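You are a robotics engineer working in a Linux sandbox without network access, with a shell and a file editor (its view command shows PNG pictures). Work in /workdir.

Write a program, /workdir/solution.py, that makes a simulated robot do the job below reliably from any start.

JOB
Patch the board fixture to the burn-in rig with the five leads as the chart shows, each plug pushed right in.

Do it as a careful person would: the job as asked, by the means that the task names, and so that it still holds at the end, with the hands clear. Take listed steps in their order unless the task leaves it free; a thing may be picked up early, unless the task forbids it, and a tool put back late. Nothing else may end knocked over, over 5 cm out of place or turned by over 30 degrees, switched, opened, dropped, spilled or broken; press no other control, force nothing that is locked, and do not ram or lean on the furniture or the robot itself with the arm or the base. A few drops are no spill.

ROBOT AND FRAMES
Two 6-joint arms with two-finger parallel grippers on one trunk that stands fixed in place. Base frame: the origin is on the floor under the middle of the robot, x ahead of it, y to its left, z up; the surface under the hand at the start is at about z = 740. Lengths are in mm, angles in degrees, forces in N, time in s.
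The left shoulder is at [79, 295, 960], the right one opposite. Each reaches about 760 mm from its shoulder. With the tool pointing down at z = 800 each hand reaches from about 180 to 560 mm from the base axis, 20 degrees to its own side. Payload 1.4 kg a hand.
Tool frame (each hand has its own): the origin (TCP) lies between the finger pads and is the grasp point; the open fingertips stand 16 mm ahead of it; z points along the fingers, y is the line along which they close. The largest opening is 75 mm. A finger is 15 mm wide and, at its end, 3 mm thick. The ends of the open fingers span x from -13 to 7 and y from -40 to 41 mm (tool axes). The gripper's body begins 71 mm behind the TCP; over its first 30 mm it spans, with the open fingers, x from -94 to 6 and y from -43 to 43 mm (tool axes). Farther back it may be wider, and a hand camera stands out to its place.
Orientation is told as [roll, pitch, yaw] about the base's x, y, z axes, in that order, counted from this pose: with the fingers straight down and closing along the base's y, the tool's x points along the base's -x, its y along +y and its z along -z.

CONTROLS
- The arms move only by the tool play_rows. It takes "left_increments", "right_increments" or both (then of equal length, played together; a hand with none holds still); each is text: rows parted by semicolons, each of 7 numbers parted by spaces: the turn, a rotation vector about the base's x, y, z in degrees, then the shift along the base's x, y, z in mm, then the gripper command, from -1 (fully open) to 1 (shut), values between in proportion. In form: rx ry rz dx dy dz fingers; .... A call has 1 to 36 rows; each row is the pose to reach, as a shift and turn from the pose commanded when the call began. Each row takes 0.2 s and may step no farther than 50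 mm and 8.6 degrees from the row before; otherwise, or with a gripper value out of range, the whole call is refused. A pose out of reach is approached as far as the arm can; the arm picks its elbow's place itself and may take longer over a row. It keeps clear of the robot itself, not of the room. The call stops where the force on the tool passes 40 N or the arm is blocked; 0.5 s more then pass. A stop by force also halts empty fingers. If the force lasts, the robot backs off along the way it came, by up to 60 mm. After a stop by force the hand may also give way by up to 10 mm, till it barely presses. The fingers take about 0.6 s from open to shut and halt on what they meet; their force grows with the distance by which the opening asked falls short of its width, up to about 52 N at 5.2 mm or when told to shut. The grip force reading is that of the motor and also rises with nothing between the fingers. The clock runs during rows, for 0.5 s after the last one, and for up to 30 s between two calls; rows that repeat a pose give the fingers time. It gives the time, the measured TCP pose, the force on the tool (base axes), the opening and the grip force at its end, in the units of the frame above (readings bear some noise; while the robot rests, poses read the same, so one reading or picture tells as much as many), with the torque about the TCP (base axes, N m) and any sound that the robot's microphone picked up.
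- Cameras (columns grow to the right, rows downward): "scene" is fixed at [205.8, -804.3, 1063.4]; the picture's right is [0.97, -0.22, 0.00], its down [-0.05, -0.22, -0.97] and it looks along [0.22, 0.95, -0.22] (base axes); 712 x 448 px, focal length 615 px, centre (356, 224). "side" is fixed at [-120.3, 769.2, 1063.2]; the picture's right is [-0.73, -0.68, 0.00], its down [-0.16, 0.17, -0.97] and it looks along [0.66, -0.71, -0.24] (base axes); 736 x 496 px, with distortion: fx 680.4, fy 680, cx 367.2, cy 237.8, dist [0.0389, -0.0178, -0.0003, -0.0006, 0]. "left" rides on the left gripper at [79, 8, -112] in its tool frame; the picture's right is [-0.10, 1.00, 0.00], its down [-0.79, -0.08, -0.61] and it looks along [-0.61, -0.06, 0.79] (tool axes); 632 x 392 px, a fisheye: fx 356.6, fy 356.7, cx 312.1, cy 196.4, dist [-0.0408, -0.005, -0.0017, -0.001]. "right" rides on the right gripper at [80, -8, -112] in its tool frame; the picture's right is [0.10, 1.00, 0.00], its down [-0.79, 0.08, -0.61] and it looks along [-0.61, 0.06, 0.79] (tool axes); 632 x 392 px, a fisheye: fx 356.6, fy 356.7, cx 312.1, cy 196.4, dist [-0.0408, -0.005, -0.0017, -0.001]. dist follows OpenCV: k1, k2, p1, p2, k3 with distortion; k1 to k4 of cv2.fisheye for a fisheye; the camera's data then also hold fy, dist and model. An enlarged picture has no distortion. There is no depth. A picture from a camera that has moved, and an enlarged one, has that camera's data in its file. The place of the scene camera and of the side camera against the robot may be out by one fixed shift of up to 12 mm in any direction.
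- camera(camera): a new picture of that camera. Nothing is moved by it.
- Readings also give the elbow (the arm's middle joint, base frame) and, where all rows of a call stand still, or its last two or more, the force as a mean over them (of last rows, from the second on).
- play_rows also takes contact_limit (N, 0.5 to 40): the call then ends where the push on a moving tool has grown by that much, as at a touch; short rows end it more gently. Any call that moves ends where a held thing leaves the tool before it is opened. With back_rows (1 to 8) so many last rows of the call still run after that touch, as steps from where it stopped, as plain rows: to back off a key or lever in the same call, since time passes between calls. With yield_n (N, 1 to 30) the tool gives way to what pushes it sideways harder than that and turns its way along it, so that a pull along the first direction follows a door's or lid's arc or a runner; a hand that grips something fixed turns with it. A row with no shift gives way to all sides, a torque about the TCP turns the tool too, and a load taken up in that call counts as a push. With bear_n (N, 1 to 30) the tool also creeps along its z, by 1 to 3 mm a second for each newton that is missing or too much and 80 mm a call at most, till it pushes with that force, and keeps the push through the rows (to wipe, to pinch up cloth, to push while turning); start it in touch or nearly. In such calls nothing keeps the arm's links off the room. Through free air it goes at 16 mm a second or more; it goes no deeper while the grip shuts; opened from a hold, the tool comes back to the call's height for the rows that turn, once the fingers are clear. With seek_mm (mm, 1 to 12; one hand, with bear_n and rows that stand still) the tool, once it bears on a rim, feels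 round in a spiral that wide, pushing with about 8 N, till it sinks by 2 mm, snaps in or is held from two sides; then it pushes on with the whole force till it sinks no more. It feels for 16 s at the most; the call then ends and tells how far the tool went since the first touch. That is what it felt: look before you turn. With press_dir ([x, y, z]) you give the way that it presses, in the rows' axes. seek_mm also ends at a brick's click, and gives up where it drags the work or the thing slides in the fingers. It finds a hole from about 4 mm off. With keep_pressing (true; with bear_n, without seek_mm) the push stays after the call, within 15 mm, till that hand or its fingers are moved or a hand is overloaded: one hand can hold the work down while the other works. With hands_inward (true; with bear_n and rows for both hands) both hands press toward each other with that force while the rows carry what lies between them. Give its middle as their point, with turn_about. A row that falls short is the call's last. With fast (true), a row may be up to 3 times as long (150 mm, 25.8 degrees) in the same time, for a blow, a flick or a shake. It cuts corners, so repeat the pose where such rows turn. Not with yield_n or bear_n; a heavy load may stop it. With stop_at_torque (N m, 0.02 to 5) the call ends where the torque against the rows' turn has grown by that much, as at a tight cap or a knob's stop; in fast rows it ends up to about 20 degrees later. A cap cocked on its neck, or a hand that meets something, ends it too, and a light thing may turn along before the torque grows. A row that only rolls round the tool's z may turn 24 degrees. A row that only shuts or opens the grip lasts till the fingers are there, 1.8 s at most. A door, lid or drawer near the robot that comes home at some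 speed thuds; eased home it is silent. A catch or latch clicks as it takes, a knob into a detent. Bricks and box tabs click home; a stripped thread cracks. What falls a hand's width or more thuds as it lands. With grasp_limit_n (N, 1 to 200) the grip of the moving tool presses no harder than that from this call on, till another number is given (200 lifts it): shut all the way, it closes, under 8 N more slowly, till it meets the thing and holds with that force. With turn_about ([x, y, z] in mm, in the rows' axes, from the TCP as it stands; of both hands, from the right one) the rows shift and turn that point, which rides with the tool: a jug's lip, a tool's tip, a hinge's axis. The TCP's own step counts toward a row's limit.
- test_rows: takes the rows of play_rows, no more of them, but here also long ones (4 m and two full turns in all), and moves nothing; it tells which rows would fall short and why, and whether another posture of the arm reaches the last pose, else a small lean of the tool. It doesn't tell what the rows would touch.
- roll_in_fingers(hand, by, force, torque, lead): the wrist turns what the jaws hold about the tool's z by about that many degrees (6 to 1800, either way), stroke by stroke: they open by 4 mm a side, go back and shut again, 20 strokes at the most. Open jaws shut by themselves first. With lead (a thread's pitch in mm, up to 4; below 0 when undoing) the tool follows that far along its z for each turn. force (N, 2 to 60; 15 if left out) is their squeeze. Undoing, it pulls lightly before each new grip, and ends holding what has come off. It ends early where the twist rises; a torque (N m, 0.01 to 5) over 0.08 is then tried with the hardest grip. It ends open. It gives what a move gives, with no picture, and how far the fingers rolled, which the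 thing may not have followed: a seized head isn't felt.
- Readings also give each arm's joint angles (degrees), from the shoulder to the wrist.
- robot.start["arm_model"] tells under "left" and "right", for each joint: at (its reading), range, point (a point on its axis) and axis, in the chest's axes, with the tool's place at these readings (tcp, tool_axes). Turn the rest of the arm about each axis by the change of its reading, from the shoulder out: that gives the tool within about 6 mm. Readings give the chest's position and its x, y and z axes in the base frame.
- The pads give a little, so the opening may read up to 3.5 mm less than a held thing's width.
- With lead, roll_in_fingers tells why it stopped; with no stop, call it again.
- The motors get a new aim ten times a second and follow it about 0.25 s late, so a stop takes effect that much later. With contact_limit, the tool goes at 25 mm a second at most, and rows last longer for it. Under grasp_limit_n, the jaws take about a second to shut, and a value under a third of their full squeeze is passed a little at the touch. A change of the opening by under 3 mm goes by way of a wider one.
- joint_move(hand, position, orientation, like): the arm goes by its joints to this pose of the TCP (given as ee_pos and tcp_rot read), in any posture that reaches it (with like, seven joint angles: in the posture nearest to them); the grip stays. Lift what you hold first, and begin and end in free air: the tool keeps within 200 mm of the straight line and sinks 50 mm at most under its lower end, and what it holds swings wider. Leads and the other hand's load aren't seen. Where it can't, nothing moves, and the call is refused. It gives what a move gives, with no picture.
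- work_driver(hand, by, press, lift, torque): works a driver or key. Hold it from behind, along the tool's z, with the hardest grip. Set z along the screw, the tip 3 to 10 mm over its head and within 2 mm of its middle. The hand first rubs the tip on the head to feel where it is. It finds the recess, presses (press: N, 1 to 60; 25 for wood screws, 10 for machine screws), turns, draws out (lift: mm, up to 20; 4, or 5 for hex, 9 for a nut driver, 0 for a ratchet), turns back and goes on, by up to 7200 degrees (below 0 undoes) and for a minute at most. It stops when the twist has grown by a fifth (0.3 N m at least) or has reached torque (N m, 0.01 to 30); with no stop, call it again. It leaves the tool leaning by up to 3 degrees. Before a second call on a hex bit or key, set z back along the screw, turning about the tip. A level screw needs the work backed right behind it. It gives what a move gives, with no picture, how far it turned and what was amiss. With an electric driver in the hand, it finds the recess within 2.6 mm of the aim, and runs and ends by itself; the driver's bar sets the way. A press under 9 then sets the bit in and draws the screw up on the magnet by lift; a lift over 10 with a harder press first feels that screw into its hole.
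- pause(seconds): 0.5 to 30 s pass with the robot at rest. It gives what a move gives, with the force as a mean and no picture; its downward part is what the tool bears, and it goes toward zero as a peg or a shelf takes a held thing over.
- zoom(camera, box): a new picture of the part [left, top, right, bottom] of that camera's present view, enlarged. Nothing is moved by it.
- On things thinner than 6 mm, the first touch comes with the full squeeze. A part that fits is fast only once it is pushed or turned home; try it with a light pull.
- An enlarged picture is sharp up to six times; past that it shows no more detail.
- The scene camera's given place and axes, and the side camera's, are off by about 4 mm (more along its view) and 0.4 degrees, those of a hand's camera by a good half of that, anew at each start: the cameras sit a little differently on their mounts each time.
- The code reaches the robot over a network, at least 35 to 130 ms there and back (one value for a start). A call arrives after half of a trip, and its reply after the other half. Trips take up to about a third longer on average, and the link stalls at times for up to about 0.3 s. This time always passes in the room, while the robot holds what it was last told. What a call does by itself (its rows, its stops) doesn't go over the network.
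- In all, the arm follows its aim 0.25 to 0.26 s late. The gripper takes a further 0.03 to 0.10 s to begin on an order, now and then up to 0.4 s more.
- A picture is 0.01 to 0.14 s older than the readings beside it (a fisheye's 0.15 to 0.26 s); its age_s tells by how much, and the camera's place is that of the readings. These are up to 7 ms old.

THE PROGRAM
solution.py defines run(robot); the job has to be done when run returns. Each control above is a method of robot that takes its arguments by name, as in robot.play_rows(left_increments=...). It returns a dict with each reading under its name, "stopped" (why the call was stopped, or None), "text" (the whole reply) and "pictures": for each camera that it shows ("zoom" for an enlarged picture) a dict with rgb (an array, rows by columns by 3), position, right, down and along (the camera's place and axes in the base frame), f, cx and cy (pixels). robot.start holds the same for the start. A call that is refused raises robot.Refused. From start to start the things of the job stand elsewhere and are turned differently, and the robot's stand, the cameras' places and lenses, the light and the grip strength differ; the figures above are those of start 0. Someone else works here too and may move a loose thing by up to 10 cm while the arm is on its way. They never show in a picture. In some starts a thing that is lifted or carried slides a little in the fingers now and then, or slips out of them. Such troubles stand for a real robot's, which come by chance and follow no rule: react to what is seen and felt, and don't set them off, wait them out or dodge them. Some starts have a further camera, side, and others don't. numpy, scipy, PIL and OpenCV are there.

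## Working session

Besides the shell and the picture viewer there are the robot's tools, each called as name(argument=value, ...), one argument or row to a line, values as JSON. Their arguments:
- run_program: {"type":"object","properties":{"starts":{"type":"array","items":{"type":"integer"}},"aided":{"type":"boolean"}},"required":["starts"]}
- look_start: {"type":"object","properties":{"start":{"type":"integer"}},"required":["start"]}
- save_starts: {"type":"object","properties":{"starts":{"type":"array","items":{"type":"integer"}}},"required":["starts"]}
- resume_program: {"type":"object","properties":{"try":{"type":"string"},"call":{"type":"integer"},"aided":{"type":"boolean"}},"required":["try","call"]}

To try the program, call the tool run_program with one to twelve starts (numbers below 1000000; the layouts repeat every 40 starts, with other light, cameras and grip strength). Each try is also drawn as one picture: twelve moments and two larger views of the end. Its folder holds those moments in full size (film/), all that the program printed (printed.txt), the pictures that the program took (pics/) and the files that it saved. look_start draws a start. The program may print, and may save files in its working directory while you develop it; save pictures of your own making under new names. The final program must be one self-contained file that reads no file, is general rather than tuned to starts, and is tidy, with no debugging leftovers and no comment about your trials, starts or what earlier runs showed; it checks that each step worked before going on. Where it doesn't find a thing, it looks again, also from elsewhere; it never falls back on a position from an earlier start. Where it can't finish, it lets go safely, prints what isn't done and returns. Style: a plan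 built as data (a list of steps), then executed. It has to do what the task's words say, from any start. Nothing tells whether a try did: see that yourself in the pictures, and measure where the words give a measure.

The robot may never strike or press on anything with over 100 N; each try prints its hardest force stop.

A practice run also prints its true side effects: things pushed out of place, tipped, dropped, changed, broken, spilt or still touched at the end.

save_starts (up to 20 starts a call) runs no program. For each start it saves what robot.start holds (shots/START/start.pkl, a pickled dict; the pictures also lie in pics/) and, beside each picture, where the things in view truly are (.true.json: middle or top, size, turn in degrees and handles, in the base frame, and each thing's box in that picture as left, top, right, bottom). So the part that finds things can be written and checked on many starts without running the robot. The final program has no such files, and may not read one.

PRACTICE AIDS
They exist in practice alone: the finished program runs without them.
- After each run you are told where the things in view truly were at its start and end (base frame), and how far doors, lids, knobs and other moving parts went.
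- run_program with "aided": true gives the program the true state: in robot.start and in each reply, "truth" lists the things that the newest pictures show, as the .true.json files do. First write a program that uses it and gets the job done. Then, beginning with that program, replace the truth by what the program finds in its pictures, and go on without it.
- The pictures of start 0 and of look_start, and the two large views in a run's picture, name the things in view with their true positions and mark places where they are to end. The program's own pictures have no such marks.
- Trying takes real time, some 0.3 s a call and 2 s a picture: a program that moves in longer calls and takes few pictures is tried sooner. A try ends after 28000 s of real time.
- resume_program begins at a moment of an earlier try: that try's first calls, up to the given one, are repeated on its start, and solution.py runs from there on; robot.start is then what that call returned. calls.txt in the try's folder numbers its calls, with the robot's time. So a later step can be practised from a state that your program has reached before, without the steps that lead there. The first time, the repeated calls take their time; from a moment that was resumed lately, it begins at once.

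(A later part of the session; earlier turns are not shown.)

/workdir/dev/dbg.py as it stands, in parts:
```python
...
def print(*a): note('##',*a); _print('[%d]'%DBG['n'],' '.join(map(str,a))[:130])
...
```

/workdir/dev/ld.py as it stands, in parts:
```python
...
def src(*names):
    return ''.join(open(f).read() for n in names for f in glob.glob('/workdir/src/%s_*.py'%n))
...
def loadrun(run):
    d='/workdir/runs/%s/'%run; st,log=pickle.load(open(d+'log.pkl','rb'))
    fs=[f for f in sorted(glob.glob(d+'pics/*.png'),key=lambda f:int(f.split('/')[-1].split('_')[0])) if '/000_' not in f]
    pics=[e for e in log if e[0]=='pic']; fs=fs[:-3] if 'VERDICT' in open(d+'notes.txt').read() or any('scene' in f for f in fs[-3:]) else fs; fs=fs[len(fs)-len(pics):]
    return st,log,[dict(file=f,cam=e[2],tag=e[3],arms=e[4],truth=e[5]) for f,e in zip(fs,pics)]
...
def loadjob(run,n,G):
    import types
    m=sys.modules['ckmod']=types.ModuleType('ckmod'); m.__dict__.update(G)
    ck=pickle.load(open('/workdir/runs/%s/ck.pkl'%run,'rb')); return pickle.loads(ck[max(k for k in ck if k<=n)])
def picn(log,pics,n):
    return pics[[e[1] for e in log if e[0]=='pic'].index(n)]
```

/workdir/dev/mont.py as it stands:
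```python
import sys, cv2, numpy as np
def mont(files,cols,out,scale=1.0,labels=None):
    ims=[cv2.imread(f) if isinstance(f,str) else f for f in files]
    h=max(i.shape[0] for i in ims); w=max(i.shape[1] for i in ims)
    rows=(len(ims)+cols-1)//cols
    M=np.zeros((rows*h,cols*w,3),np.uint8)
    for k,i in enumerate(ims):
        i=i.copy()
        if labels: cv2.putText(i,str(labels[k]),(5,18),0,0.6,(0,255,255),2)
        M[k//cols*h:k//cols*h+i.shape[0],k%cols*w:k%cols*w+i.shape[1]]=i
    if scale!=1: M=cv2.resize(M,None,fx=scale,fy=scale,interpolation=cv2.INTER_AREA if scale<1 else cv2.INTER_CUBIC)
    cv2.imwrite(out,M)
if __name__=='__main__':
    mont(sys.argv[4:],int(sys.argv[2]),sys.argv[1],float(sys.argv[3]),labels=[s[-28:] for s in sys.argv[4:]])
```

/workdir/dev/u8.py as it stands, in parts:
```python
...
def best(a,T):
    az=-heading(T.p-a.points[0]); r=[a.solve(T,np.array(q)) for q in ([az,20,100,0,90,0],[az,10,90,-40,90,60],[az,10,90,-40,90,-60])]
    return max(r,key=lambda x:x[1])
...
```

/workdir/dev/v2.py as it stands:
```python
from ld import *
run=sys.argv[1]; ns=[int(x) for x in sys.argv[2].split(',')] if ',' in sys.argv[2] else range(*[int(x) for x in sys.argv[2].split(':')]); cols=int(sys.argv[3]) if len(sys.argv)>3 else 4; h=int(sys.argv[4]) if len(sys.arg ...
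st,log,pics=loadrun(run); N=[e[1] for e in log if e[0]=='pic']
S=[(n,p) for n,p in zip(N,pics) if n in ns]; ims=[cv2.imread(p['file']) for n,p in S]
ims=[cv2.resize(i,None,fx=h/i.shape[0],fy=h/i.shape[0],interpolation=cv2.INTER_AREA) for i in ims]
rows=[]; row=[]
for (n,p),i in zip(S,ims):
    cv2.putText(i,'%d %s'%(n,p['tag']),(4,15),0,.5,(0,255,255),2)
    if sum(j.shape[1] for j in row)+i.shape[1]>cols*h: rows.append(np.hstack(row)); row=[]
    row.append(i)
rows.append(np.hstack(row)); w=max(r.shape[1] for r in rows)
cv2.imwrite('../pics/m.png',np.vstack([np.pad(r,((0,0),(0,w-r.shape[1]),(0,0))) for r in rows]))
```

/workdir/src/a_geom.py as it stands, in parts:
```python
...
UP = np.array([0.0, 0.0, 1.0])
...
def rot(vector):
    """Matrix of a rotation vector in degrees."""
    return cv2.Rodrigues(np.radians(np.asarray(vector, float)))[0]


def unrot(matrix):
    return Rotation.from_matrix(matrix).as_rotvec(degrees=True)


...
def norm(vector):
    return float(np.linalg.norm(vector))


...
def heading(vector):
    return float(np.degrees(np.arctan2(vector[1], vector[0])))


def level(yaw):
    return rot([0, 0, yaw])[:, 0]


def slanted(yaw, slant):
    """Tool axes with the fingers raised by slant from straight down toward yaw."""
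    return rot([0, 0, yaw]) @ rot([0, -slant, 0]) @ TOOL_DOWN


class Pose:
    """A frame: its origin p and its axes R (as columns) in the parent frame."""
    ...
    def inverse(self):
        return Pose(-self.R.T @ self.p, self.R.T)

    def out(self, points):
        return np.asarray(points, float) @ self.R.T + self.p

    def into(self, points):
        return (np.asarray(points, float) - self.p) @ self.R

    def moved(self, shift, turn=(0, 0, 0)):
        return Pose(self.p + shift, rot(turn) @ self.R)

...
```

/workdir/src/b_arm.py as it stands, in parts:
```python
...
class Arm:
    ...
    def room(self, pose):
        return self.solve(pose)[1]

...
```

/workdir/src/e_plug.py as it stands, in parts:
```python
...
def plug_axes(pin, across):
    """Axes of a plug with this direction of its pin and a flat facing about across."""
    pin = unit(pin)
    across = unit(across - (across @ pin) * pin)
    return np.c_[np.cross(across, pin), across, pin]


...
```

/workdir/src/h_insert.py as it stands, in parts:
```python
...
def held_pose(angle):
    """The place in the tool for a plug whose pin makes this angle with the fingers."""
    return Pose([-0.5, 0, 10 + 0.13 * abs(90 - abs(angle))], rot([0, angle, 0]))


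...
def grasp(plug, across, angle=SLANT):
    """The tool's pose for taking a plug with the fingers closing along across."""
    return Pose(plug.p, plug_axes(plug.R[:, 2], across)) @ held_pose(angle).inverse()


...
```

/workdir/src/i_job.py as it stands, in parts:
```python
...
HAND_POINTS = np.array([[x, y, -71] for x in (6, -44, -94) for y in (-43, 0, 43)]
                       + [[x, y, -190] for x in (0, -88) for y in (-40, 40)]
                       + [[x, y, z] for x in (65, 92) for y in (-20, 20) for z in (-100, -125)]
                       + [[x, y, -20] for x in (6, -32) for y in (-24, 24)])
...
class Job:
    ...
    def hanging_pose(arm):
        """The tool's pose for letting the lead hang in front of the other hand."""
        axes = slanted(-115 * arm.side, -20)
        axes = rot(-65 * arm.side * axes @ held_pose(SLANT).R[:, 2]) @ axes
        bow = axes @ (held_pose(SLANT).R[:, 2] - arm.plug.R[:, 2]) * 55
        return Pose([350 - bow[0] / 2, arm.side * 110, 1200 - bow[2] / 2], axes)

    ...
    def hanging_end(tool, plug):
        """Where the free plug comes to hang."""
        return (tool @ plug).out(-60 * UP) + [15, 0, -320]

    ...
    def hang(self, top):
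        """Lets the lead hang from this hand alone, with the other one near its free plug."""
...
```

```bash
cd /workdir; for s in 14 10 6 3 26; do echo "== $s"; grep -nE "SHARE|standing|held|##|grasp " runs/030_start$s/notes.txt | awk -F: '{$1="";print}' | grep -B4 -A7 -E "held.* a(-|[789]|10)" | cut -c1-150 | head -34; done
```

```text
== 14
   42  grasp right [ 641.4 -217.5  734.6] (-70, -8)
   46  grasp right [ 633.9 -218.4  742.7] (-70, -8)
   54  held right 11.0 [ 1.6  1.9 16. ] a-70 s0 r8 from [ 1.6  1.9 16. ] a-70 s0 r8 sh0.22 sc0.34
   56 SHARE white
   60  standing 55 [ 351.8 -185.5  876.2] [ -3.7 -20.   -0.6] tilt [ 2.8 -0.3] sh0.97 sc0.68 T whi [-3.8 12.5  0.8] t2
   63  standing 28 [ 354.  -180.4  879.7] [2.2 5.1 3.6] tilt [ 2.6 -0.4] sh0.77 sc0.72 T whi [-6.   9.4 -2.7] t2
   65  standing 16 [ 353.9 -178.3  879.2] [-0.   2.1 -0.5] tilt [ 2.5 -0.7] sh0.86 sc0.51 T whi [-5.9  7.3 -2.2] t2
   67  standing 6 [ 353.4 -177.3  879. ] [-0.5  1.  -0.2] tilt [ 2.5 -0.7] sh0.80 sc0.72 T whi [-5.4  6.3 -2. ] t2
   69  standing 4 [ 354.1 -177.8  881.2] [ 0.7 -0.5  2.2] tilt [ 2.6 -0.6] sh0.90 sc0.78 T whi [-4.1  6.8 -2.2] t2
   71  held left 10.9 [-2.4  0.2 15.8] a55 s1 r-0 from [-2.2  0.1 15.4] a55 s0 r-8 sh0.89 sc0.72
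--
  230  standing 4 [364.8  55.2 883.7] [-0.7  0.1  0.2] tilt [2.3 2.9] sh0.81 sc0.84 T blu [-5.8  3.8 -1.7] t3
  232  held right 11.0 [ 0.2  0.1 15.7] a55 s-1 r0 from [ 1.   1.7 15.1] a55 s0 r-16 sh0.96 sc0.73
  268  grasp left [562.9 268.  729.5] (90, 0)
  272  grasp left [552.8 270.3 736.5] (90, 0)
  280  held left 11.0 [-0.2  1.4 15.2] a90 s0 r-0 from [-0.2  1.4 15.2] a90 s0 r-0 sh0.40 sc0.54
  282 SHARE black
  287  standing 55 [363.1  73.2 871.4] [-10.5  20.   -2.6] tilt [1.9 0.3] sh0.87 sc0.68 T bla [-5.1 -9.2  6.6] t3
  290  standing 28 [370.3  65.5 878.3] [ 7.2 -7.7  6.9] tilt [0.4 1.5] sh0.80 sc0.75 T bla [-12.3  -1.5  -0.3] t3
  292  standing 16 [370.1  66.8 877.8] [-0.2  1.3 -0.5] tilt [1.8 2.7] sh0.71 sc0.80 T bla [-12.1  -2.8   0.2] t3
  294  standing 6 [364.2  59.6 879.8] [-5.9 -7.2  1.9] tilt [1.4 3. ] sh0.91 sc0.82 T bla [-6.2  4.4 -1.8] t3
  296  standing 4 [364.8  58.5 879.9] [ 0.6 -1.1  0.2] tilt [1.3 3. ] sh0.89 sc0.84 T bla [-6.8  5.5 -1.9] t3
  298  held right 10.9 [-2.8  0.1 14.8] a55 s-0 r0 from [-2.7 -0.6 14.6] a55 s0 r-1 sh0.89 sc0.79
== 10
  140  standing 4 [360.5  64.6 885.6] [-0.   0.  -0.5] tilt [0.6 3.2] sh0.92 sc0.84 T yel [-5.5  5.4 -0.6] t3
  142  held right 11.1 [ 0.6  0.1 15.1] a55 s0 r-1 from [ 0.5  0.1 15.3] a55 s0 r1 sh0.93 sc0.79
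  178  grasp left [491.3 293.8 734.1] (-90, 0)
  182  grasp left [486.4 296.1 739.7] (-90, 0)
  190  held left 10.9 [ 1.  -0.3 12. ] a-90 s-1 r-1 from [ 1.4  0.2 11.8] a-90 s-0 r-0 sh0.65 sc0.55
  192 SHARE blue
  196  standing 55 [344.  184.1 875.6] [-15.8  11.4   1.8] tilt [-0.4 -0.1] sh0.91 sc0.74 T blu [-9.   2.9  1.4] t1
  199  standing 28 [343.9 180.3 880.7] [-0.  -3.9  5.1] tilt [-0.6  0.1] sh0.95 sc0.79 T blu [-9.9  3.7 -3.7] t1
  201  standing 16 [344.4 179.4 879. ] [ 0.5 -0.8 -1.7] tilt [-0.5  0.4] sh0.96 sc0.83 T blu [-10.4   3.6  -1. ] t1
  203  standing 6 [342.9 177.7 879. ] [-1.5 -1.7  0. ] tilt [-0.5  0.4] sh0.87 sc0.77 T blu [-8.9  5.3 -1. ] t1
  205  standing 4 [342.8 177.7 878.4] [-0.2  0.  -0.7] tilt [-0.5  0.4] sh0.85 sc0.76 T blu [-8.8  5.3 -0.4] t1
  207  held right 11.1 [ 1.1  0.2 15.7] a55 s0 r1 from [ 1.   0.9 15.9] a55 s0 r-15 sh0.87 sc0.72
--
  393  grasp right [ 424.7 -181.7  741.1] (-90, 0)
  400 ## Pick up the red lead  stopped in row 1 (right hand)  the force on the tool passed its limit at 40 N (the readings are from after the stop); t
  410  grasp right [ 428.6 -185.1  735.4] (-90, 0)
  414  grasp right [ 425.3 -182.5  740.9] (-90, 0)
  422  held right 10.9 [ 4.4  0.2 11.8] a-91 s1 r1 from [ 2.9 -0.8 11.7] a-91 s-0 r-1 sh0.78 sc0.53
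  424 SHARE red
  428  standing 55 [ 349.2 -184.6  875.2] [-9.2 -8.8  1.9] tilt [ 1.9 -0.2] sh0.95 sc0.65 T red [ 0.8 11.6 -0.2] t2
  431  standing 28 [ 356.5 -188.9  876.3] [ 7.3 -4.3  1. ] tilt [2.3 0.1] sh0.73 sc0.72 T red [-7.5 17.9 -1.3] t2
  433  standing 16 [ 350.9 -179.4  877.8] [-5.6  9.5  1.5] tilt [1.6 0.3] sh0.94 sc0.80 T red [-1.9  8.4 -2.8] t2
  435  standing 6 [ 350.2 -179.6  877.3] [-0.7 -0.2 -0.5] tilt [1.6 0.3] sh0.96 sc0.79 T red [-1.2  8.6 -2.3] t2
  437  standing 4 [ 350.1 -178.9  877.1] [-0.2  0.7 -0.2] tilt [1.6 0.3] sh0.94 sc0.81 T red [-1.1  7.9 -2.1] t2
  439  held left 11.1 [ 2.2 -0.1 15.5] a55 s-0 r1 from [ 2.4  0.8 15.1] a56 s0 r-6 sh0.87 sc0.81
== 6
   76  standing 4 [352.9 -54.6 884.8] [0.4 0.5 0.1] tilt [ 1.2 -2.5] sh0.90 sc0.80 T red [ 9.1  4.6 -0.8] t3
   78  held left 11.2 [-0.4 -0.1 14.8] a55 s-0 r-2 from [-0.4  1.5 14.9] a55 s-0 r-6 sh0.91 sc0.72
  117  grasp left [588.  141.5 732.2] (-70, 0)
  120  grasp left [583.7 138.8 739.9] (-70, 0)
  128  held left 10.6 [ 1.7 -0.4 16.7] a-70 s0 r-0 from [ 1.7 -0.4 16.7] a-70 s0 r-0 sh0.25 sc0.42
  130 SHARE black
  134  standing 55 [345.5 166.1 877.6] [-10.6   0.6  -1.4] tilt [2.6 0.4] sh0.94 sc0.66 T bla [6.5 0.9 0.4] t3
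  137  standing 28 [346.8 163.9 885.3] [ 1.3 -2.2  7.7] tilt [2.8 0.2] sh0.94 sc0.75 T bla [ 5.2  4.1 -7.3] t3
  139  standing 16 [346.1 162.9 884.6] [-0.7 -1.1 -0.7] tilt [ 2.6 -0. ] sh0.89 sc0.77 T bla [ 5.9  5.1 -6.6] t3
  141  standing 6 [344.3 163.3 884.3] [-1.8  0.4 -0.3] tilt [ 2.7 -0.1] sh0.80 sc0.79 T bla [ 7.7  4.7 -6.3] t3
  143  standing 4 [345.2 162.4 884. ] [ 0.9 -0.9 -0.3] tilt [ 2.7 -0.1] sh0.86 sc0.84 T bla [ 6.8  5.6 -6. ] t3
  145  held right 11.2 [ 1.8  0.1 13.8] a56 s0 r-1 from [ 1.4 -1.2 14.5] a55 s-0 r-11 sh0.84 sc0.76
--
  281  standing 28 [369.1  60.4 886.6] [  4.6 -11.7  10.1] tilt [0.6 1.7] sh0.96 sc0.77 T blu [ 7.9  4.6 -5.6] t3
  283 ## Take the plugs of the blue lead in both hands  the plug is not where it should be
  295  grasp left [346.2 234.9 734.5] (75, 0)
  299  grasp left [343.3 233.1 742.7] (75, 0)
  307  held left 10.9 [ 1.   0.2 19.6] a76 s0 r0 from [ 1.  -0.9 17.5] a76 s-0 r0 sh0.47 sc0.65
  309 SHARE yellow
  313  standing 55 [363.9  62.  879.2] [-2.   6.9  1.8] tilt [4.3 1. ] sh0.72 sc0.79 T yel [9.1 3.  3.8] t3
  316  standing 28 [364.4  57.7 889.6] [ 0.6 -4.3 10.4] tilt [3.6 1.4] sh0.78 sc0.77 T yel [ 7.6  4.3 -5.6] t2
  318 ## Take the plugs of the yellow lead in both hands  the plug is not where it should be
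  319 SHARE yellow
  322  standing 55 [362.3  56.2 880. ] [-3.1  1.8  0.9] tilt [2.9 0.7] sh0.63 sc0.53 T yel [9.7 5.8 4. ] t2
  325  standing 28 [363.4  56.1 889.1] [ 1.2 -0.1  9.1] tilt [3.  0.6] sh0.78 sc0.68 T yel [ 8.6  5.9 -5.1] t2
== 3
   43  grasp right [ 529.5 -170.6  738.1] (90, 0)
   47  grasp right [ 526.1 -172.4  737.1] (90, 0)
   55  held right 10.9 [-0.5  0.6 15.9] a91 s1 r-1 from [ 0.6 -1.  13.1] a90 s0 r0 sh0.53 sc0.56
   57 SHARE white
   61  standing 55 [361.2 -51.8 873.2] [-10.3  -2.5  -0.5] tilt [ 0.7 -0.1] sh0.95 sc0.75 T whi [-8.2  0.8  3.8] t1
   64  standing 28 [363.5 -48.3 878.5] [2.4 3.5 5.3] tilt [-0.1 -0.7] sh0.91 sc0.63 T whi [-10.5  -3.7  -1.5] t1
   66  standing 16 [364.3 -49.7 878.6] [ 0.8 -1.4  0.1] tilt [ 0.5 -1.5] sh0.71 sc0.66 T whi [-11.3  -2.3  -1.6] t1
   68  standing 6 [362.5 -49.2 878.9] [-1.8  0.5  0.3] tilt [ 0.4 -1.5] sh0.85 sc0.78 T whi [-9.5 -2.8 -1.9] t1
   70  standing 4 [362.8 -48.5 879.2] [0.3 0.7 0.3] tilt [ 0.4 -1.5] sh0.91 sc0.82 T whi [-9.8 -3.5 -2.2] t1
   72  held left 10.9 [ 0.3  0.1 14. ] a55 s-0 r-0 from [ 0.1  2.4 14.5] a55 s0 r0 sh0.89 sc0.80
== 26
   49  grasp left [397.2 -72.5 738.7] (90, 0)
   54  grasp left [403.7 -72.8 742.1] (90, -8)
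   62  held left 11.0 [ 1.  -0.  15.6] a90 s-0 r1 from [ 1.5 -1.7 14.3] a90 s-0 r8 sh0.53 sc0.60
   64 SHARE white
   68  standing 55 [365.3  44.4 867.8] [-8.7 -1.  -5.8] tilt [3.3 0.4] sh0.89 sc0.72 T whi [14.7  4.6  5.2] t3
   71  standing 28 [367.7  36.8 877. ] [ 2.4 -7.6  9.2] tilt [3.  0.7] sh0.84 sc0.67 T whi [12.3 12.2 -4. ] t3
   73  standing 16 [367.6  37.6 875.7] [-0.1  0.9 -1.3] tilt [3.3 1.1] sh0.84 sc0.73 T whi [12.4 11.4 -2.7] t3
   75  standing 6 [365.1  37.  875.1] [-2.5 -0.6 -0.6] tilt [3.  1.2] sh0.78 sc0.72 T whi [13.9 13.  -3.1] t3
   77  standing 4 [363.8  37.7 874.9] [-1.3  0.7 -0.3] tilt [3.  1.2] sh0.80 sc0.74 T whi [15.2 12.3 -2.9] t3
   79  held right 11.0 [ 2.2 -0.  14.8] a55 s-1 r-0 from [ 2.   2.  15.2] a55 s0 r-6 sh0.76 sc0.68
--
  304  standing 4 [350.8  59.1 885.8] [-1.2 -0.8 -0.1] tilt [0.4 2.2] sh0.77 sc0.81 T bla [14.2 11.9 -2.8] t3
  306  held right 11.2 [-1.8  0.1 16. ] a55 s-0 r1 from [-0.8  0.6 14.4] a55 s0 r-6 sh0.89 sc0.74
  346  grasp left [284.5 -46.4 735. ] (90, 0)
  351  grasp left [290.6 -47.5 742.3] (90, 0)
  359  held left 11.0 [ 0.9  0.4 13.6] a90 s1 r1 from [ 1.3 -1.  14.2] a90 s0 r0 sh0.56 sc0.57
  361 SHARE red
  365  standing 55 [364.5  47.1 873.3] [-4.4 -3.6 -0.4] tilt [2.8 0.4] sh0.94 sc0.78 T red [13.5  9.9  3.7] t3
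  368  standing 28 [367.6  44.7 880.3] [ 3.1 -2.5  7. ] tilt [2.7 0.4] sh0.73 sc0.65 T red [10.4 12.3 -3.3] t3
  370  standing 16 [366.7  45.  879.4] [-1.   0.3 -0.9] tilt [2.5 0.7] sh0.95 sc0.81 T red [11.3 12.  -2.4] t3
  372  standing 6 [365.7  44.5 879.3] [-1.  -0.5 -0.1] tilt [2.5 0.7] sh0.91 sc0.80 T red [12.3 12.5 -2.3] t3
  374  standing 4 [364.2  44.6 879.1] [-1.4  0.1 -0.2] tilt [2.4 0.8] sh0.91 sc0.77 T red [13.8 12.4 -2.1] t3
  376  held right 11.0 [ 0.2  0.1 16.5] a55 s-1 r-0 from [ 1.4  1.3 14.1] a55 s0 r-12 sh0.76 sc0.71
```

```bash
cd /workdir; sed -n '/  71  held/,/ 130 /p' runs/030_start14/notes.txt | head -40 | cut -c1-150; cd dev; python v2.py 030_start14 72:100 5 260
```

```text
  71  held left 10.9 [-2.4  0.2 15.8] a55 s1 r-0 from [-2.2  0.1 15.4] a55 s0 r-8 sh0.89 sc0.72
  77 ## Take the plugs of the white lead in both hands: the plug is not where it should be
  77 RECOVER
  78 FETCH white
  78 SHARE white
  81 ## Take the plugs of the white lead in both hands: the plug is not where it should be
  81 RECOVER
  82 FETCH white
  82 SHARE white
  85 ## Take the plugs of the white lead in both hands: the plug is not where it should be
  85 RECOVER
  86 FETCH white
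  86 SHARE white
  89 ## Take the plugs of the white lead in both hands: the plug is not where it should be
  89 RECOVER
  90 FETCH white
  90 SHARE white
  93 ## Take the plugs of the white lead in both hands: the plug is not where it should be
  93 RECOVER
  94 FETCH white
  94 SHARE white
  97 ## Take the plugs of the white lead in both hands: the plug is not where it should be
  97 RECOVER
  98 FETCH white
  98 SHARE white
 101  standing 55 [331.9  94.6 896. ] [-23.2  39.   15.1] tilt [-4.2 -0.6] sh0.52 sc0.46 T:whi [  1.1 -43.6  11. ] t70
 104 ## Take the plugs of the white lead in both hands: the plug is not where it should be
 104 RECOVER
 109 ## Put down what is still held of the white lead: the left hand cannot reach [315. 298. 812.]
 109 RECOVER
 109 FETCH yellow
 112  lying 14 [325.9 197.  742. ] -112 sh0.90 sc0.78 T:yel [-9.9  2.   4. ] t90
 112  grasp left [325.9 197.  742. ] (55.0, 0)
 115  lying 14 [321.5 198.7 737.2] -112 sh0.72 sc0.76 T:yel [-5.5  0.3  8.8] t90
 116  lying 14 [362.8 181.6 737.4] -113 sh0.80 sc0.69 T:yel [-5.8  1.4  8.6] t91
 116  grasp left [321.5 198.7 737.2] (55.0, 0)
 119  lying 16 [320.9 197.2 738.7] -112 sh0.68 sc0.78 T:yel [-4.9  1.8  7.3] t90
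 121  lying 7 [321.9 197.3 741.5] -112 sh0.59 sc0.72 T:yel [-5.9  1.7  4.5] t90
 124  held left 10.9 [-6.9  0.1 18.7] a54 s0 r0 from [-6.9  0.1 18.7] a54 s0 r0 sh0.33 sc0.41
 126 SHARE yellow
```

View /workdir/pics/m.png

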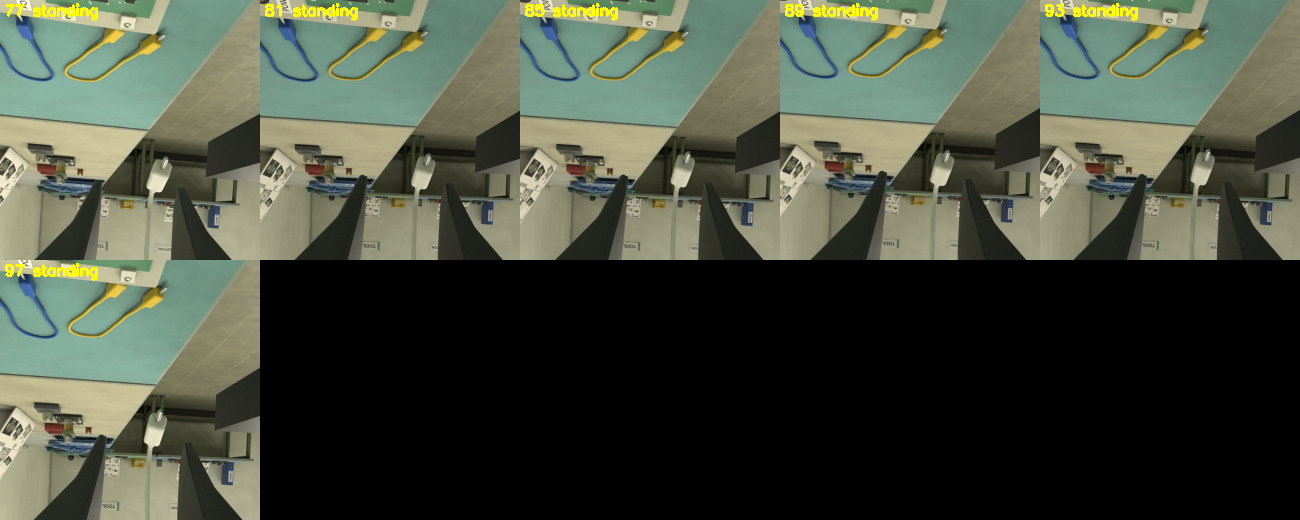

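```bash
cd /workdir/dev; cat > z1.py <<'E'
from ld import *
G={}; exec(src('a','b','c','d','e','f','g','h','i'),G); globals().update({k:v for k,v in G.items() if k[0]!='_'})
j=loadjob('030_start14',56,G)
top,low=j.arms
print(top.limits)
top.plug=held_pose(55); hang=j.hanging_pose(top); P=hang@top.plug
print('top plug',P.p,P.R[:,2],'room',top.room(hang), 'end',j.hanging_end(hang,top.plug))
root=P.out(-35*UP)
for al in (55,75,90,105,-110,-90,-70):
    low.plug=held_pose(al); out=[]
    for th in (0,15,30,45,60,70,80,90):
        pin=rot([-top.side*th,0,0])@-UP; best=(-99,)
        for roll in range(0,360,15):
            pl=Pose(root+335*pin,plug_axes(pin,level(0))@rot([0,0,roll])); t=pl@low.plug.inverse()
            r=low.room(t)
            if r>best[0]: best=(round(r),roll,round(t.out(HAND_POINTS)[:,2].min()),round(heading(t.R[:,2])))
        out.append(best)
    print(al,out)
# truth tilt over time
for run in ('030_start14','030_start10','030_start6'):
  st,log,pics=loadrun(run); N=[e[1] for e in log if e[0]=='pic']
  print(run,[(n,t['name'][:3],t['tilt'],t['centre']) for n,p in zip(N,pics) if p['tag']=='standing' for t in p['truth'] if 'plug' in t['name'] and 850<t['centre'][2]<950 and t['tilt']>8][:9])
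E
python z1.py
```

```text
[[-148.  173.]
 [ -88.  118.]
 [  20.  175.]
 [ -88.   88.]
 [   2.  178.]
 [-118.  118.]]
top plug [ 362.7   111.06 1192.96] [ 0.41  0.88 -0.26] room 20.843859050395835 end [353.21  58.54 888.49]
55 [(53, 240, 857, 30), (57, 180, 901, 90), (53, 210, 932, 39), (51, 240, 972, -9), (36, 240, 1038, -22), (24, 255, 1078, -31), (18, 255, 1129, -34), (12, 255, 1165, -36)]
75 [(38, 180, 807, 90), (39, 180, 854, 90), (47, 180, 926, 90), (47, 210, 978, 40), (46, 225, 1041, 10), (48, 240, 1084, -5), (36, 240, 1140, -12), (31, 255, 1175, -16)]
90 [(10, 270, 775, 0), (27, 180, 818, 90), (32, 195, 882, 73), (50, 195, 971, 69), (44, 225, 1035, 27), (44, 240, 1080, 11), (46, 240, 1137, 6), (39, 255, 1181, 0)]
105 [(-24, 135, 742, 135), (-2, 165, 784, 104), (21, 195, 848, 75), (32, 195, 935, 73), (45, 210, 1030, 53), (46, 225, 1086, 35), (43, 240, 1135, 22), (36, 240, 1196, 17)]
-110 [(-39, 315, 716, 135), (-29, 300, 744, 146), (10, 345, 828, 104), (24, 0, 916, 90), (29, 30, 993, 56), (30, 45, 1050, 40), (32, 60, 1110, 27), (35, 75, 1173, 21)]
-90 [(0, 105, 774, -15), (10, 330, 801, 121), (28, 345, 864, 107), (30, 0, 956, 90), (22, 15, 1038, 62), (24, 30, 1090, 31), (24, 45, 1143, 10), (28, 60, 1196, 0)]
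-70 [(18, 330, 808, 120), (23, 330, 840, 124), (29, 345, 908, 112), (22, 0, 981, 90), (15, 15, 1055, 33), (10, 30, 1104, -5), (14, 90, 1091, -20), (28, 90, 1159, -20)]
030_start14 [(77, 'whi', 71, [329.0, 48.0, 905.0]), (81, 'whi', 71, [329.0, 48.0, 905.0]), (85, 'whi', 71, [329.0, 48.0, 905.0]), (89, 'whi', 71, [329.0, 48.0, 905.0]), (93, 'whi', 71, [329.0, 48.0, 905.0]), (97, 'whi', 70, [333.0, 51.0, 907.0]), (101, 'whi', 70, [333.0, 51.0, 907.0]), (104, 'whi', 70, [333.0, 51.0, 907.0]), (131, 'whi', 34, [354.0, 138.0, 922.0])]
030_start10 [(213, 'blu', 52, [345.0, -55.0, 898.0]), (216, 'blu', 51, [345.0, -54.0, 898.0]), (220, 'blu', 50, [345.0, -54.0, 898.0]), (223, 'blu', 50, [344.0, -53.0, 899.0]), (227, 'blu', 50, [344.0, -53.0, 899.0]), (230, 'blu', 50, [344.0, -53.0, 900.0]), (234, 'blu', 50, [344.0, -53.0, 900.0]), (237, 'blu', 50, [344.0, -53.0, 900.0]), (241, 'blu', 50, [344.0, -52.0, 900.0])]
030_start6 [(151, 'bla', 46, [346.0, -49.0, 892.0]), (154, 'bla', 46, [346.0, -49.0, 892.0]), (158, 'bla', 46, [346.0, -49.0, 892.0]), (161, 'bla', 46, [346.0, -49.0, 892.0]), (165, 'bla', 46, [346.0, -49.0, 892.0]), (168, 'bla', 46, [346.0, -49.0, 892.0]), (172, 'bla', 45, [346.0, -49.0, 893.0]), (175, 'bla', 45, [346.0, -49.0, 893.0]), (179, 'bla', 45, [346.0, -49.0, 893.0])]
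```

```bash
cd /workdir; grep -n -B12 -A12 "lost its" runs/030_start3/notes.txt | cut -c1-170; grep -B8 -A14 "has slid" runs/030_start14/notes.txt | cut -c1-170; grep -c "lost its\|has slid" runs/0[12]*/printed.txt | grep -v ":0"; cd dev; python - <<'E'
from ld import *
st,log,pics=loadrun('030_start10'); print([t for t in picn(log,pics,213)['truth'] if 'blue' in t['name']])
E
```

```text
13-  47  grasp right [ 526.1 -172.4  737.1] (90, 0)
14-  50  lying 16 [ 524.9 -171.7  738.8] 120 sh0.68 sc0.73 T:whi [-7.9 -4.3  7.2] t90
15-  52  lying 7 [ 524.1 -171.   741.3] 120 sh0.72 sc0.66 T:whi [-7.1 -5.   4.7] t90
16-  55  held right 10.9 [-0.5  0.6 15.9] a91 s1 r-1 from [ 0.6 -1.  13.1] a90 s0 r0 sh0.53 sc0.56
17-  57 SHARE white
18-  61  standing 55 [361.2 -51.8 873.2] [-10.3  -2.5  -0.5] tilt [ 0.7 -0.1] sh0.95 sc0.75 T:whi [-8.2  0.8  3.8] t1
19-  64  standing 28 [363.5 -48.3 878.5] [2.4 3.5 5.3] tilt [-0.1 -0.7] sh0.91 sc0.63 T:whi [-10.5  -3.7  -1.5] t1
20-  66  standing 16 [364.3 -49.7 878.6] [ 0.8 -1.4  0.1] tilt [ 0.5 -1.5] sh0.71 sc0.66 T:whi [-11.3  -2.3  -1.6] t1
21-  68  standing 6 [362.5 -49.2 878.9] [-1.8  0.5  0.3] tilt [ 0.4 -1.5] sh0.85 sc0.78 T:whi [-9.5 -2.8 -1.9] t1
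22-  70  standing 4 [362.8 -48.5 879.2] [0.3 0.7 0.3] tilt [ 0.4 -1.5] sh0.91 sc0.82 T:whi [-9.8 -3.5 -2.2] t1
23-  72  held left 10.9 [ 0.3  0.1 14. ] a55 s-0 r-0 from [ 0.1  2.4 14.5] a55 s0 r0 sh0.89 sc0.80
24-  73   STOP stopped in row 19 (right hand): the held thing left the tool; the commanded pose is now the measured one []
25:  73 ## Take the plugs of the white lead in both hands: the right hand lost its plug
26-  73 RECOVER
27-  74 FETCH white
28-  74 SHARE white
29-  78  standing 55 [346.3  70.  886.1] [-5.6 17.2 -9.9] tilt [16.8  3.2] sh0.87 sc0.60 T:whi [ -6.3 -11.    4.9] t19
30-  81 ## Take the plugs of the white lead in both hands: the plug is not where it should be
31-  81 RECOVER
32-  82 FETCH white
33-  82 SHARE white
34-  85  standing 55 [345.1  83.8 882.5] [ -6.5  31.3 -15. ] tilt [16.4  2.8] sh0.75 sc0.67 T:whi [ -5.1 -24.8   8.5] t19
35-  88  standing 28 [353.3  68.7 890. ] [  8.2 -15.1   7.4] tilt [11.8  6.8] sh0.58 sc0.52 T:whi [-13.3  -9.7   1. ] t19
36-  90  standing 16 [348.9  65.5 895.1] [-4.5 -3.1  5.1] tilt [14.9 10.8] sh0.90 sc0.72 T:whi [-9.9 -7.5 -2.1] t19
37-  92  standing 6 [348.1  64.9 895.3] [-0.8 -0.7  0.3] tilt [14.9 10.8] sh0.94 sc0.83 T:whi [-9.1 -6.9 -2.3] t19
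 126 SHARE yellow
 131  standing 55 [363.2  64.1 876.7] [ 6.7 12.5 -4.2] tilt [1.8 0.1] sh0.96 sc0.72 T:yel [-6.2 -2.1  4.3] t3
 134  standing 28 [366.8  61.  882. ] [ 3.6 -3.1  5.3] tilt [0.4 1.3] sh0.77 sc0.59 T:yel [-9.8  1.  -1. ] t3
 136  standing 16 [365.2  59.  882.3] [-1.6 -2.1  0.2] tilt [1.4 2.9] sh0.70 sc0.77 T:yel [-8.2  3.  -1.3] t3
 138  standing 6 [363.5  57.7 882.8] [-1.7 -1.3  0.5] tilt [1.4 3. ] sh0.75 sc0.78 T:yel [-6.5  4.3 -1.8] t3
 140  standing 4 [362.4  56.3 882.5] [-1.2 -1.4 -0.3] tilt [1.3 3. ] sh0.70 sc0.82 T:yel [-5.4  5.7 -1.5] t3
 142  held right 11.1 [-0.8  0.1 14. ] a55 s-0 r1 from [-0.3  0.9 13.5] a55 s0 r-17 sh0.91 sc0.79
 142 CONNECT_RIG yellow
 145 ## Plug the yellow lead into the rig: the plug has slid in the fingers
 145 RECOVER
 147 FETCH yellow
 147 SHARE yellow
 153  standing 55 [348.2 -68.5 889.5] [-5.8 -9.8  3.8] tilt [22.  -4.8] sh0.56 sc0.63 T:yel [-5.2 24.5  6.5] t27
 156  standing 28 [369.6 -73.6 891.9] [21.4 -5.1  2.4] tilt [ 11.6 -14.3] sh0.62 sc0.58 T:yel [-26.6  29.6   4.1] t27
 158  standing 16 [351.8 -52.5 899.3] [-17.9  21.1   7.4] tilt [ 18.  -20.7] sh0.62 sc0.74 T:yel [-8.8  8.5 -3.3] t27
 160  standing 6 [349.3 -49.9 898.8] [-2.5  2.6 -0.5] tilt [ 17.6 -20.9] sh0.91 sc0.85 T:yel [-6.3  5.9 -2.8] t27
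 162  standing 4 [349.3 -50.2 899. ] [-0.  -0.3  0.2] tilt [ 17.7 -20.9] sh0.94 sc0.85 T:yel [-6.3  6.2 -3. ] t27
 164  held left 11.2 [-1.   0.1 16.3] a55 s0 r-2 from [ 0.5  0.2 14.2] a55 s0 r-11 sh0.98 sc0.83
 164 CONNECT_RIG yellow
 167   tip [-0.  -2.6 15.7] tr0.79 ps0.82 [-0.9  0.1 16.3] a55 s-0 r-2 F [-1.2 -0.5 -0.7] T:yel [-8.6  5.5 29.8] t1
 169   tip [-1.8 -0.8 -0.6] tr0.76 ps0.82 [-0.8  0.1 16.1] a55 s-0 r-1 F [-1.3 -0.2  0.5] T:yel [-8.6  8.5 13.8] t1
 171   tip [ 1.1 -0.2 -3.1] tr0.74 ps0.82 [-0.8  0.1 16.1] a55 s-0 r-2 F [-3.  -0.3  0.7] T:yel [-5.6  6.5 10.8] t2
 173   tip [ 0.8 -0.1 -9.6] tr0.62 ps0.93 [-0.8  0.1 16.1] a55 s0 r-2 F [-3.2 -0.1  8.1] T:yel [-6.6  7.5  4.8] t1
runs/029_start3/printed.txt:1
[{'name': 'blue lead', 'centre': [351.0, -58.0, 1058.0], 'corners': [[356.0, -82.0, 926.0], [358.0, -41.0, 1058.0], [354.0, -43.0, 1093.0], [350.0, -84.0, 1190.0]], 'top_z': 1192.0}, {'name': 'blue plug', 'centre': [345.0, -55.0, 898.0], 'size': [12.0, 12.0, 52.0], 'yaw': -37.0, 'tilt': 52, 'foot_top_z': [875.0, 920.0]}, {'name': 'blue plug', 'centre': [360.0, -105.0, 1184.0], 'size': [12.0, 12.0, 52.0], 'yaw': 33.0, 'tilt': 74, 'foot_top_z': [1169.0, 1199.0]}]
```

```bash
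cd /workdir; grep -n -B5 -A3 "lost its" runs/029_start3/notes.txt | cut -c1-170; sed -n 72,76p runs/030_start3/calls.txt | cut -c1-200; cd dev; cat > z2.py <<'E'
from ld import *
G={}; exec(src('a','b','c','d','e','f','g','h','i'),G); globals().update({k:v for k,v in G.items() if k[0]!='_'})
j=loadjob('030_start3',57,G); st,log,pics=loadrun('030_start3')
for n in (71,72,73):
    e=log[n-1]
    if e[0]=='move': r=e[2]; print(n,{k:v for k,v in r.items() if 'ee_pos' in k or 'force' in k or 'width' in k or k=='clock'})
E
python z2.py; python v2.py 030_start3 55,72,78,85 4 330
```

```text
72 176.9 s zoom
73 181.5 s play_rows
74 185.7 s play_rows
75 192.7 s play_rows
76 194.5 s play_rows
71 {'clock': 176.9, 'left_ee_pos': [348.5, -47.4, 886.6], 'left_ft_force': [-1.0, -0.1, -0.7], 'left_mean force': [-0.33, 0.47, 0.11], 'left_width': 10.9, 'left_grasp_force': 58.6, 'right_ee_pos': [332.5, -113.8, 1208.3], 'right_ft_force': [0.1, -1.9, -1.6], 'right_mean force': [0.24, -1.72, -1.49], 'right_width': 10.9, 'right_grasp_force': 59.1}
73 {'clock': 181.5, 'left_ee_pos': [352.8, 89.7, 1098.5], 'left_ft_force': [0.8, -1.7, 0.6], 'left_width': 10.9, 'left_grasp_force': 59.3, 'right_ee_pos': [354.8, -36.8, 993.0], 'right_ft_force': [0.2, 1.0, 0.0], 'right_width': 0.0, 'right_grasp_force': 45.6}
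```

View /workdir/pics/m.png

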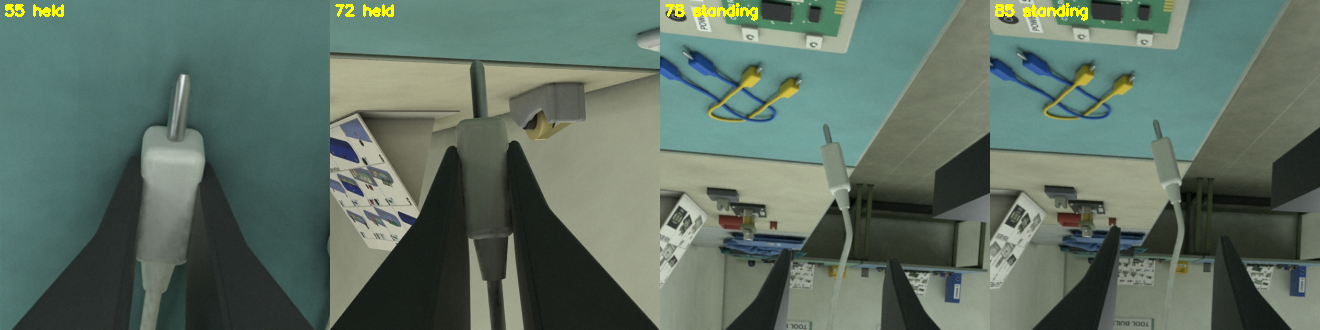

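```bash
cd /workdir/dev; cp -r ../src src_030; cat > z3.py <<'E'
from ld import *
G={}; exec(src('a','b','c','d','e','f','g','h','i'),G); globals().update({k:v for k,v in G.items() if k[0]!='_'})
j=loadjob('030_start14',56,G)
top,low=j.arms
top.plug=held_pose(55); hang=j.hanging_pose(top); P=hang@top.plug
root=P.out(-35*UP)
for al in (35,55,75,90,105,125,-110,-90,-70,-50):
    out=[]
    for yaw in (55,70,80,90,100,110):
      th=max(abs(al)-60,0)+10
      pin=rot(th*level(yaw*top.side+90))@-UP
      rs=[]
      for L in (280,325):
        t=grasp(Pose(root+L*pin,plug_axes(pin,level(0))),np.sign(al)*level(yaw*top.side+90),al); rs.append(low.room(t))
      out.append((round(min(rs)),round(t.out(HAND_POINTS)[:,2].min())))
    print(al,out,t.p)
print('tilted grasps')
end=j.hanging_end(hang,top.plug)
for tilt in (20,40,60,75):
  row=[]
  for az in range(0,360,30):
    pin=rot(tilt*level(az-90))@-UP; c=end+[0,0,45]+45*pin; cable=c-42*pin+np.outer(np.arange(0,200,15),UP)
    res=None
    for al in (55,75,90,105,125):
      best=[]
      for roll in range(0,360,15):
        pl=Pose(c,plug_axes(pin,level(1))@rot([0,0,roll])); t=pl@held_pose(al).inverse(); t2=t.moved(pl.R@[55,0,-25])
        x,y,z=t.into(cable).T
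        if ((np.abs(x)<105)&(np.abs(y)<55)&(z<-50)).any() or t.out(HAND_POINTS)[:,2].min()<830: continue
        r=min(low.room(t),low.room(t2))
        if r>10: best.append((round(norm(unrot(t.R@slanted(55,55).T))),round(r)))
      if best: res=(al,*min(best)); break
    row.append(res)
  print(tilt,row)
E
python z3.py
```

```text
35 [(44, 913), (42, 913), (38, 913), (34, 913), (28, 913), (21, 913)] [370.35  20.15 897.29]
55 [(48, 898), (51, 898), (56, 898), (54, 898), (48, 898), (35, 898)] [371.36  17.39 891.89]
75 [(29, 909), (35, 909), (43, 909), (44, 909), (40, 909), (22, 909)] [398.63 -57.55 914.77]
90 [(28, 953), (36, 953), (45, 953), (36, 953), (20, 953), (2, 953)] [ 422.59 -123.39  959.1 ]
105 [(36, 1017), (32, 1017), (22, 1017), (10, 1017), (-5, 1017), (-26, 1017)] [ 442.71 -178.65 1022.91]
125 [(15, 1121), (-7, 1121), (-16, 1121), (-28, 1121), (-14, 1121), (-66, 1121)] [ 459.7  -225.35 1126.88]
-110 [(-52, 1022), (0, 1022), (11, 1022), (3, 1022), (-9, 1022), (-32, 1022)] [ 447.87 -192.83 1048.  ]
-90 [(-57, 933), (-23, 933), (-2, 933), (17, 933), (23, 933), (5, 933)] [ 422.37 -122.78  959.87]
-70 [(-59, 879), (-37, 879), (-21, 879), (-5, 879), (12, 879), (28, 879)] [389.62 -32.8  905.1 ]
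-50 [(-59, 888), (-39, 888), (-26, 888), (-11, 888), (3, 888), (17, 888)] [370.93  18.57 893.92]
tilted grasps
20 [(55, 21, 26), (55, 20, 21), (55, 20, 20), (55, 21, 24), (55, 21, 30), (55, 30, 38), (55, 55, 24), (75, 10, 39), (75, 4, 41), (75, 12, 37), (55, 42, 34), (55, 21, 34)]
40 [(55, 40, 18), (55, 59, 33), (55, 71, 26), (55, 47, 15), (55, 40, 23), (55, 40, 43), (55, 54, 23), (75, 39, 36), (90, 6, 48), (75, 38, 42), (55, 44, 39), (55, 40, 29)]
60 [(55, 70, 23), (55, 84, 31), (55, 88, 20), (55, 79, 26), (55, 65, 22), (55, 60, 37), (55, 60, 32), (75, 55, 18), (90, 47, 39), (55, 64, 11), (55, 60, 45), (55, 60, 23)]
75 [(55, 83, 19), (55, 93, 15), (55, 103, 13), (55, 90, 15), (55, 81, 22), (55, 75, 26), (55, 75, 13), (90, 50, 32), (105, 42, 46), (75, 67, 31), (55, 75, 27), (55, 76, 26)]
```

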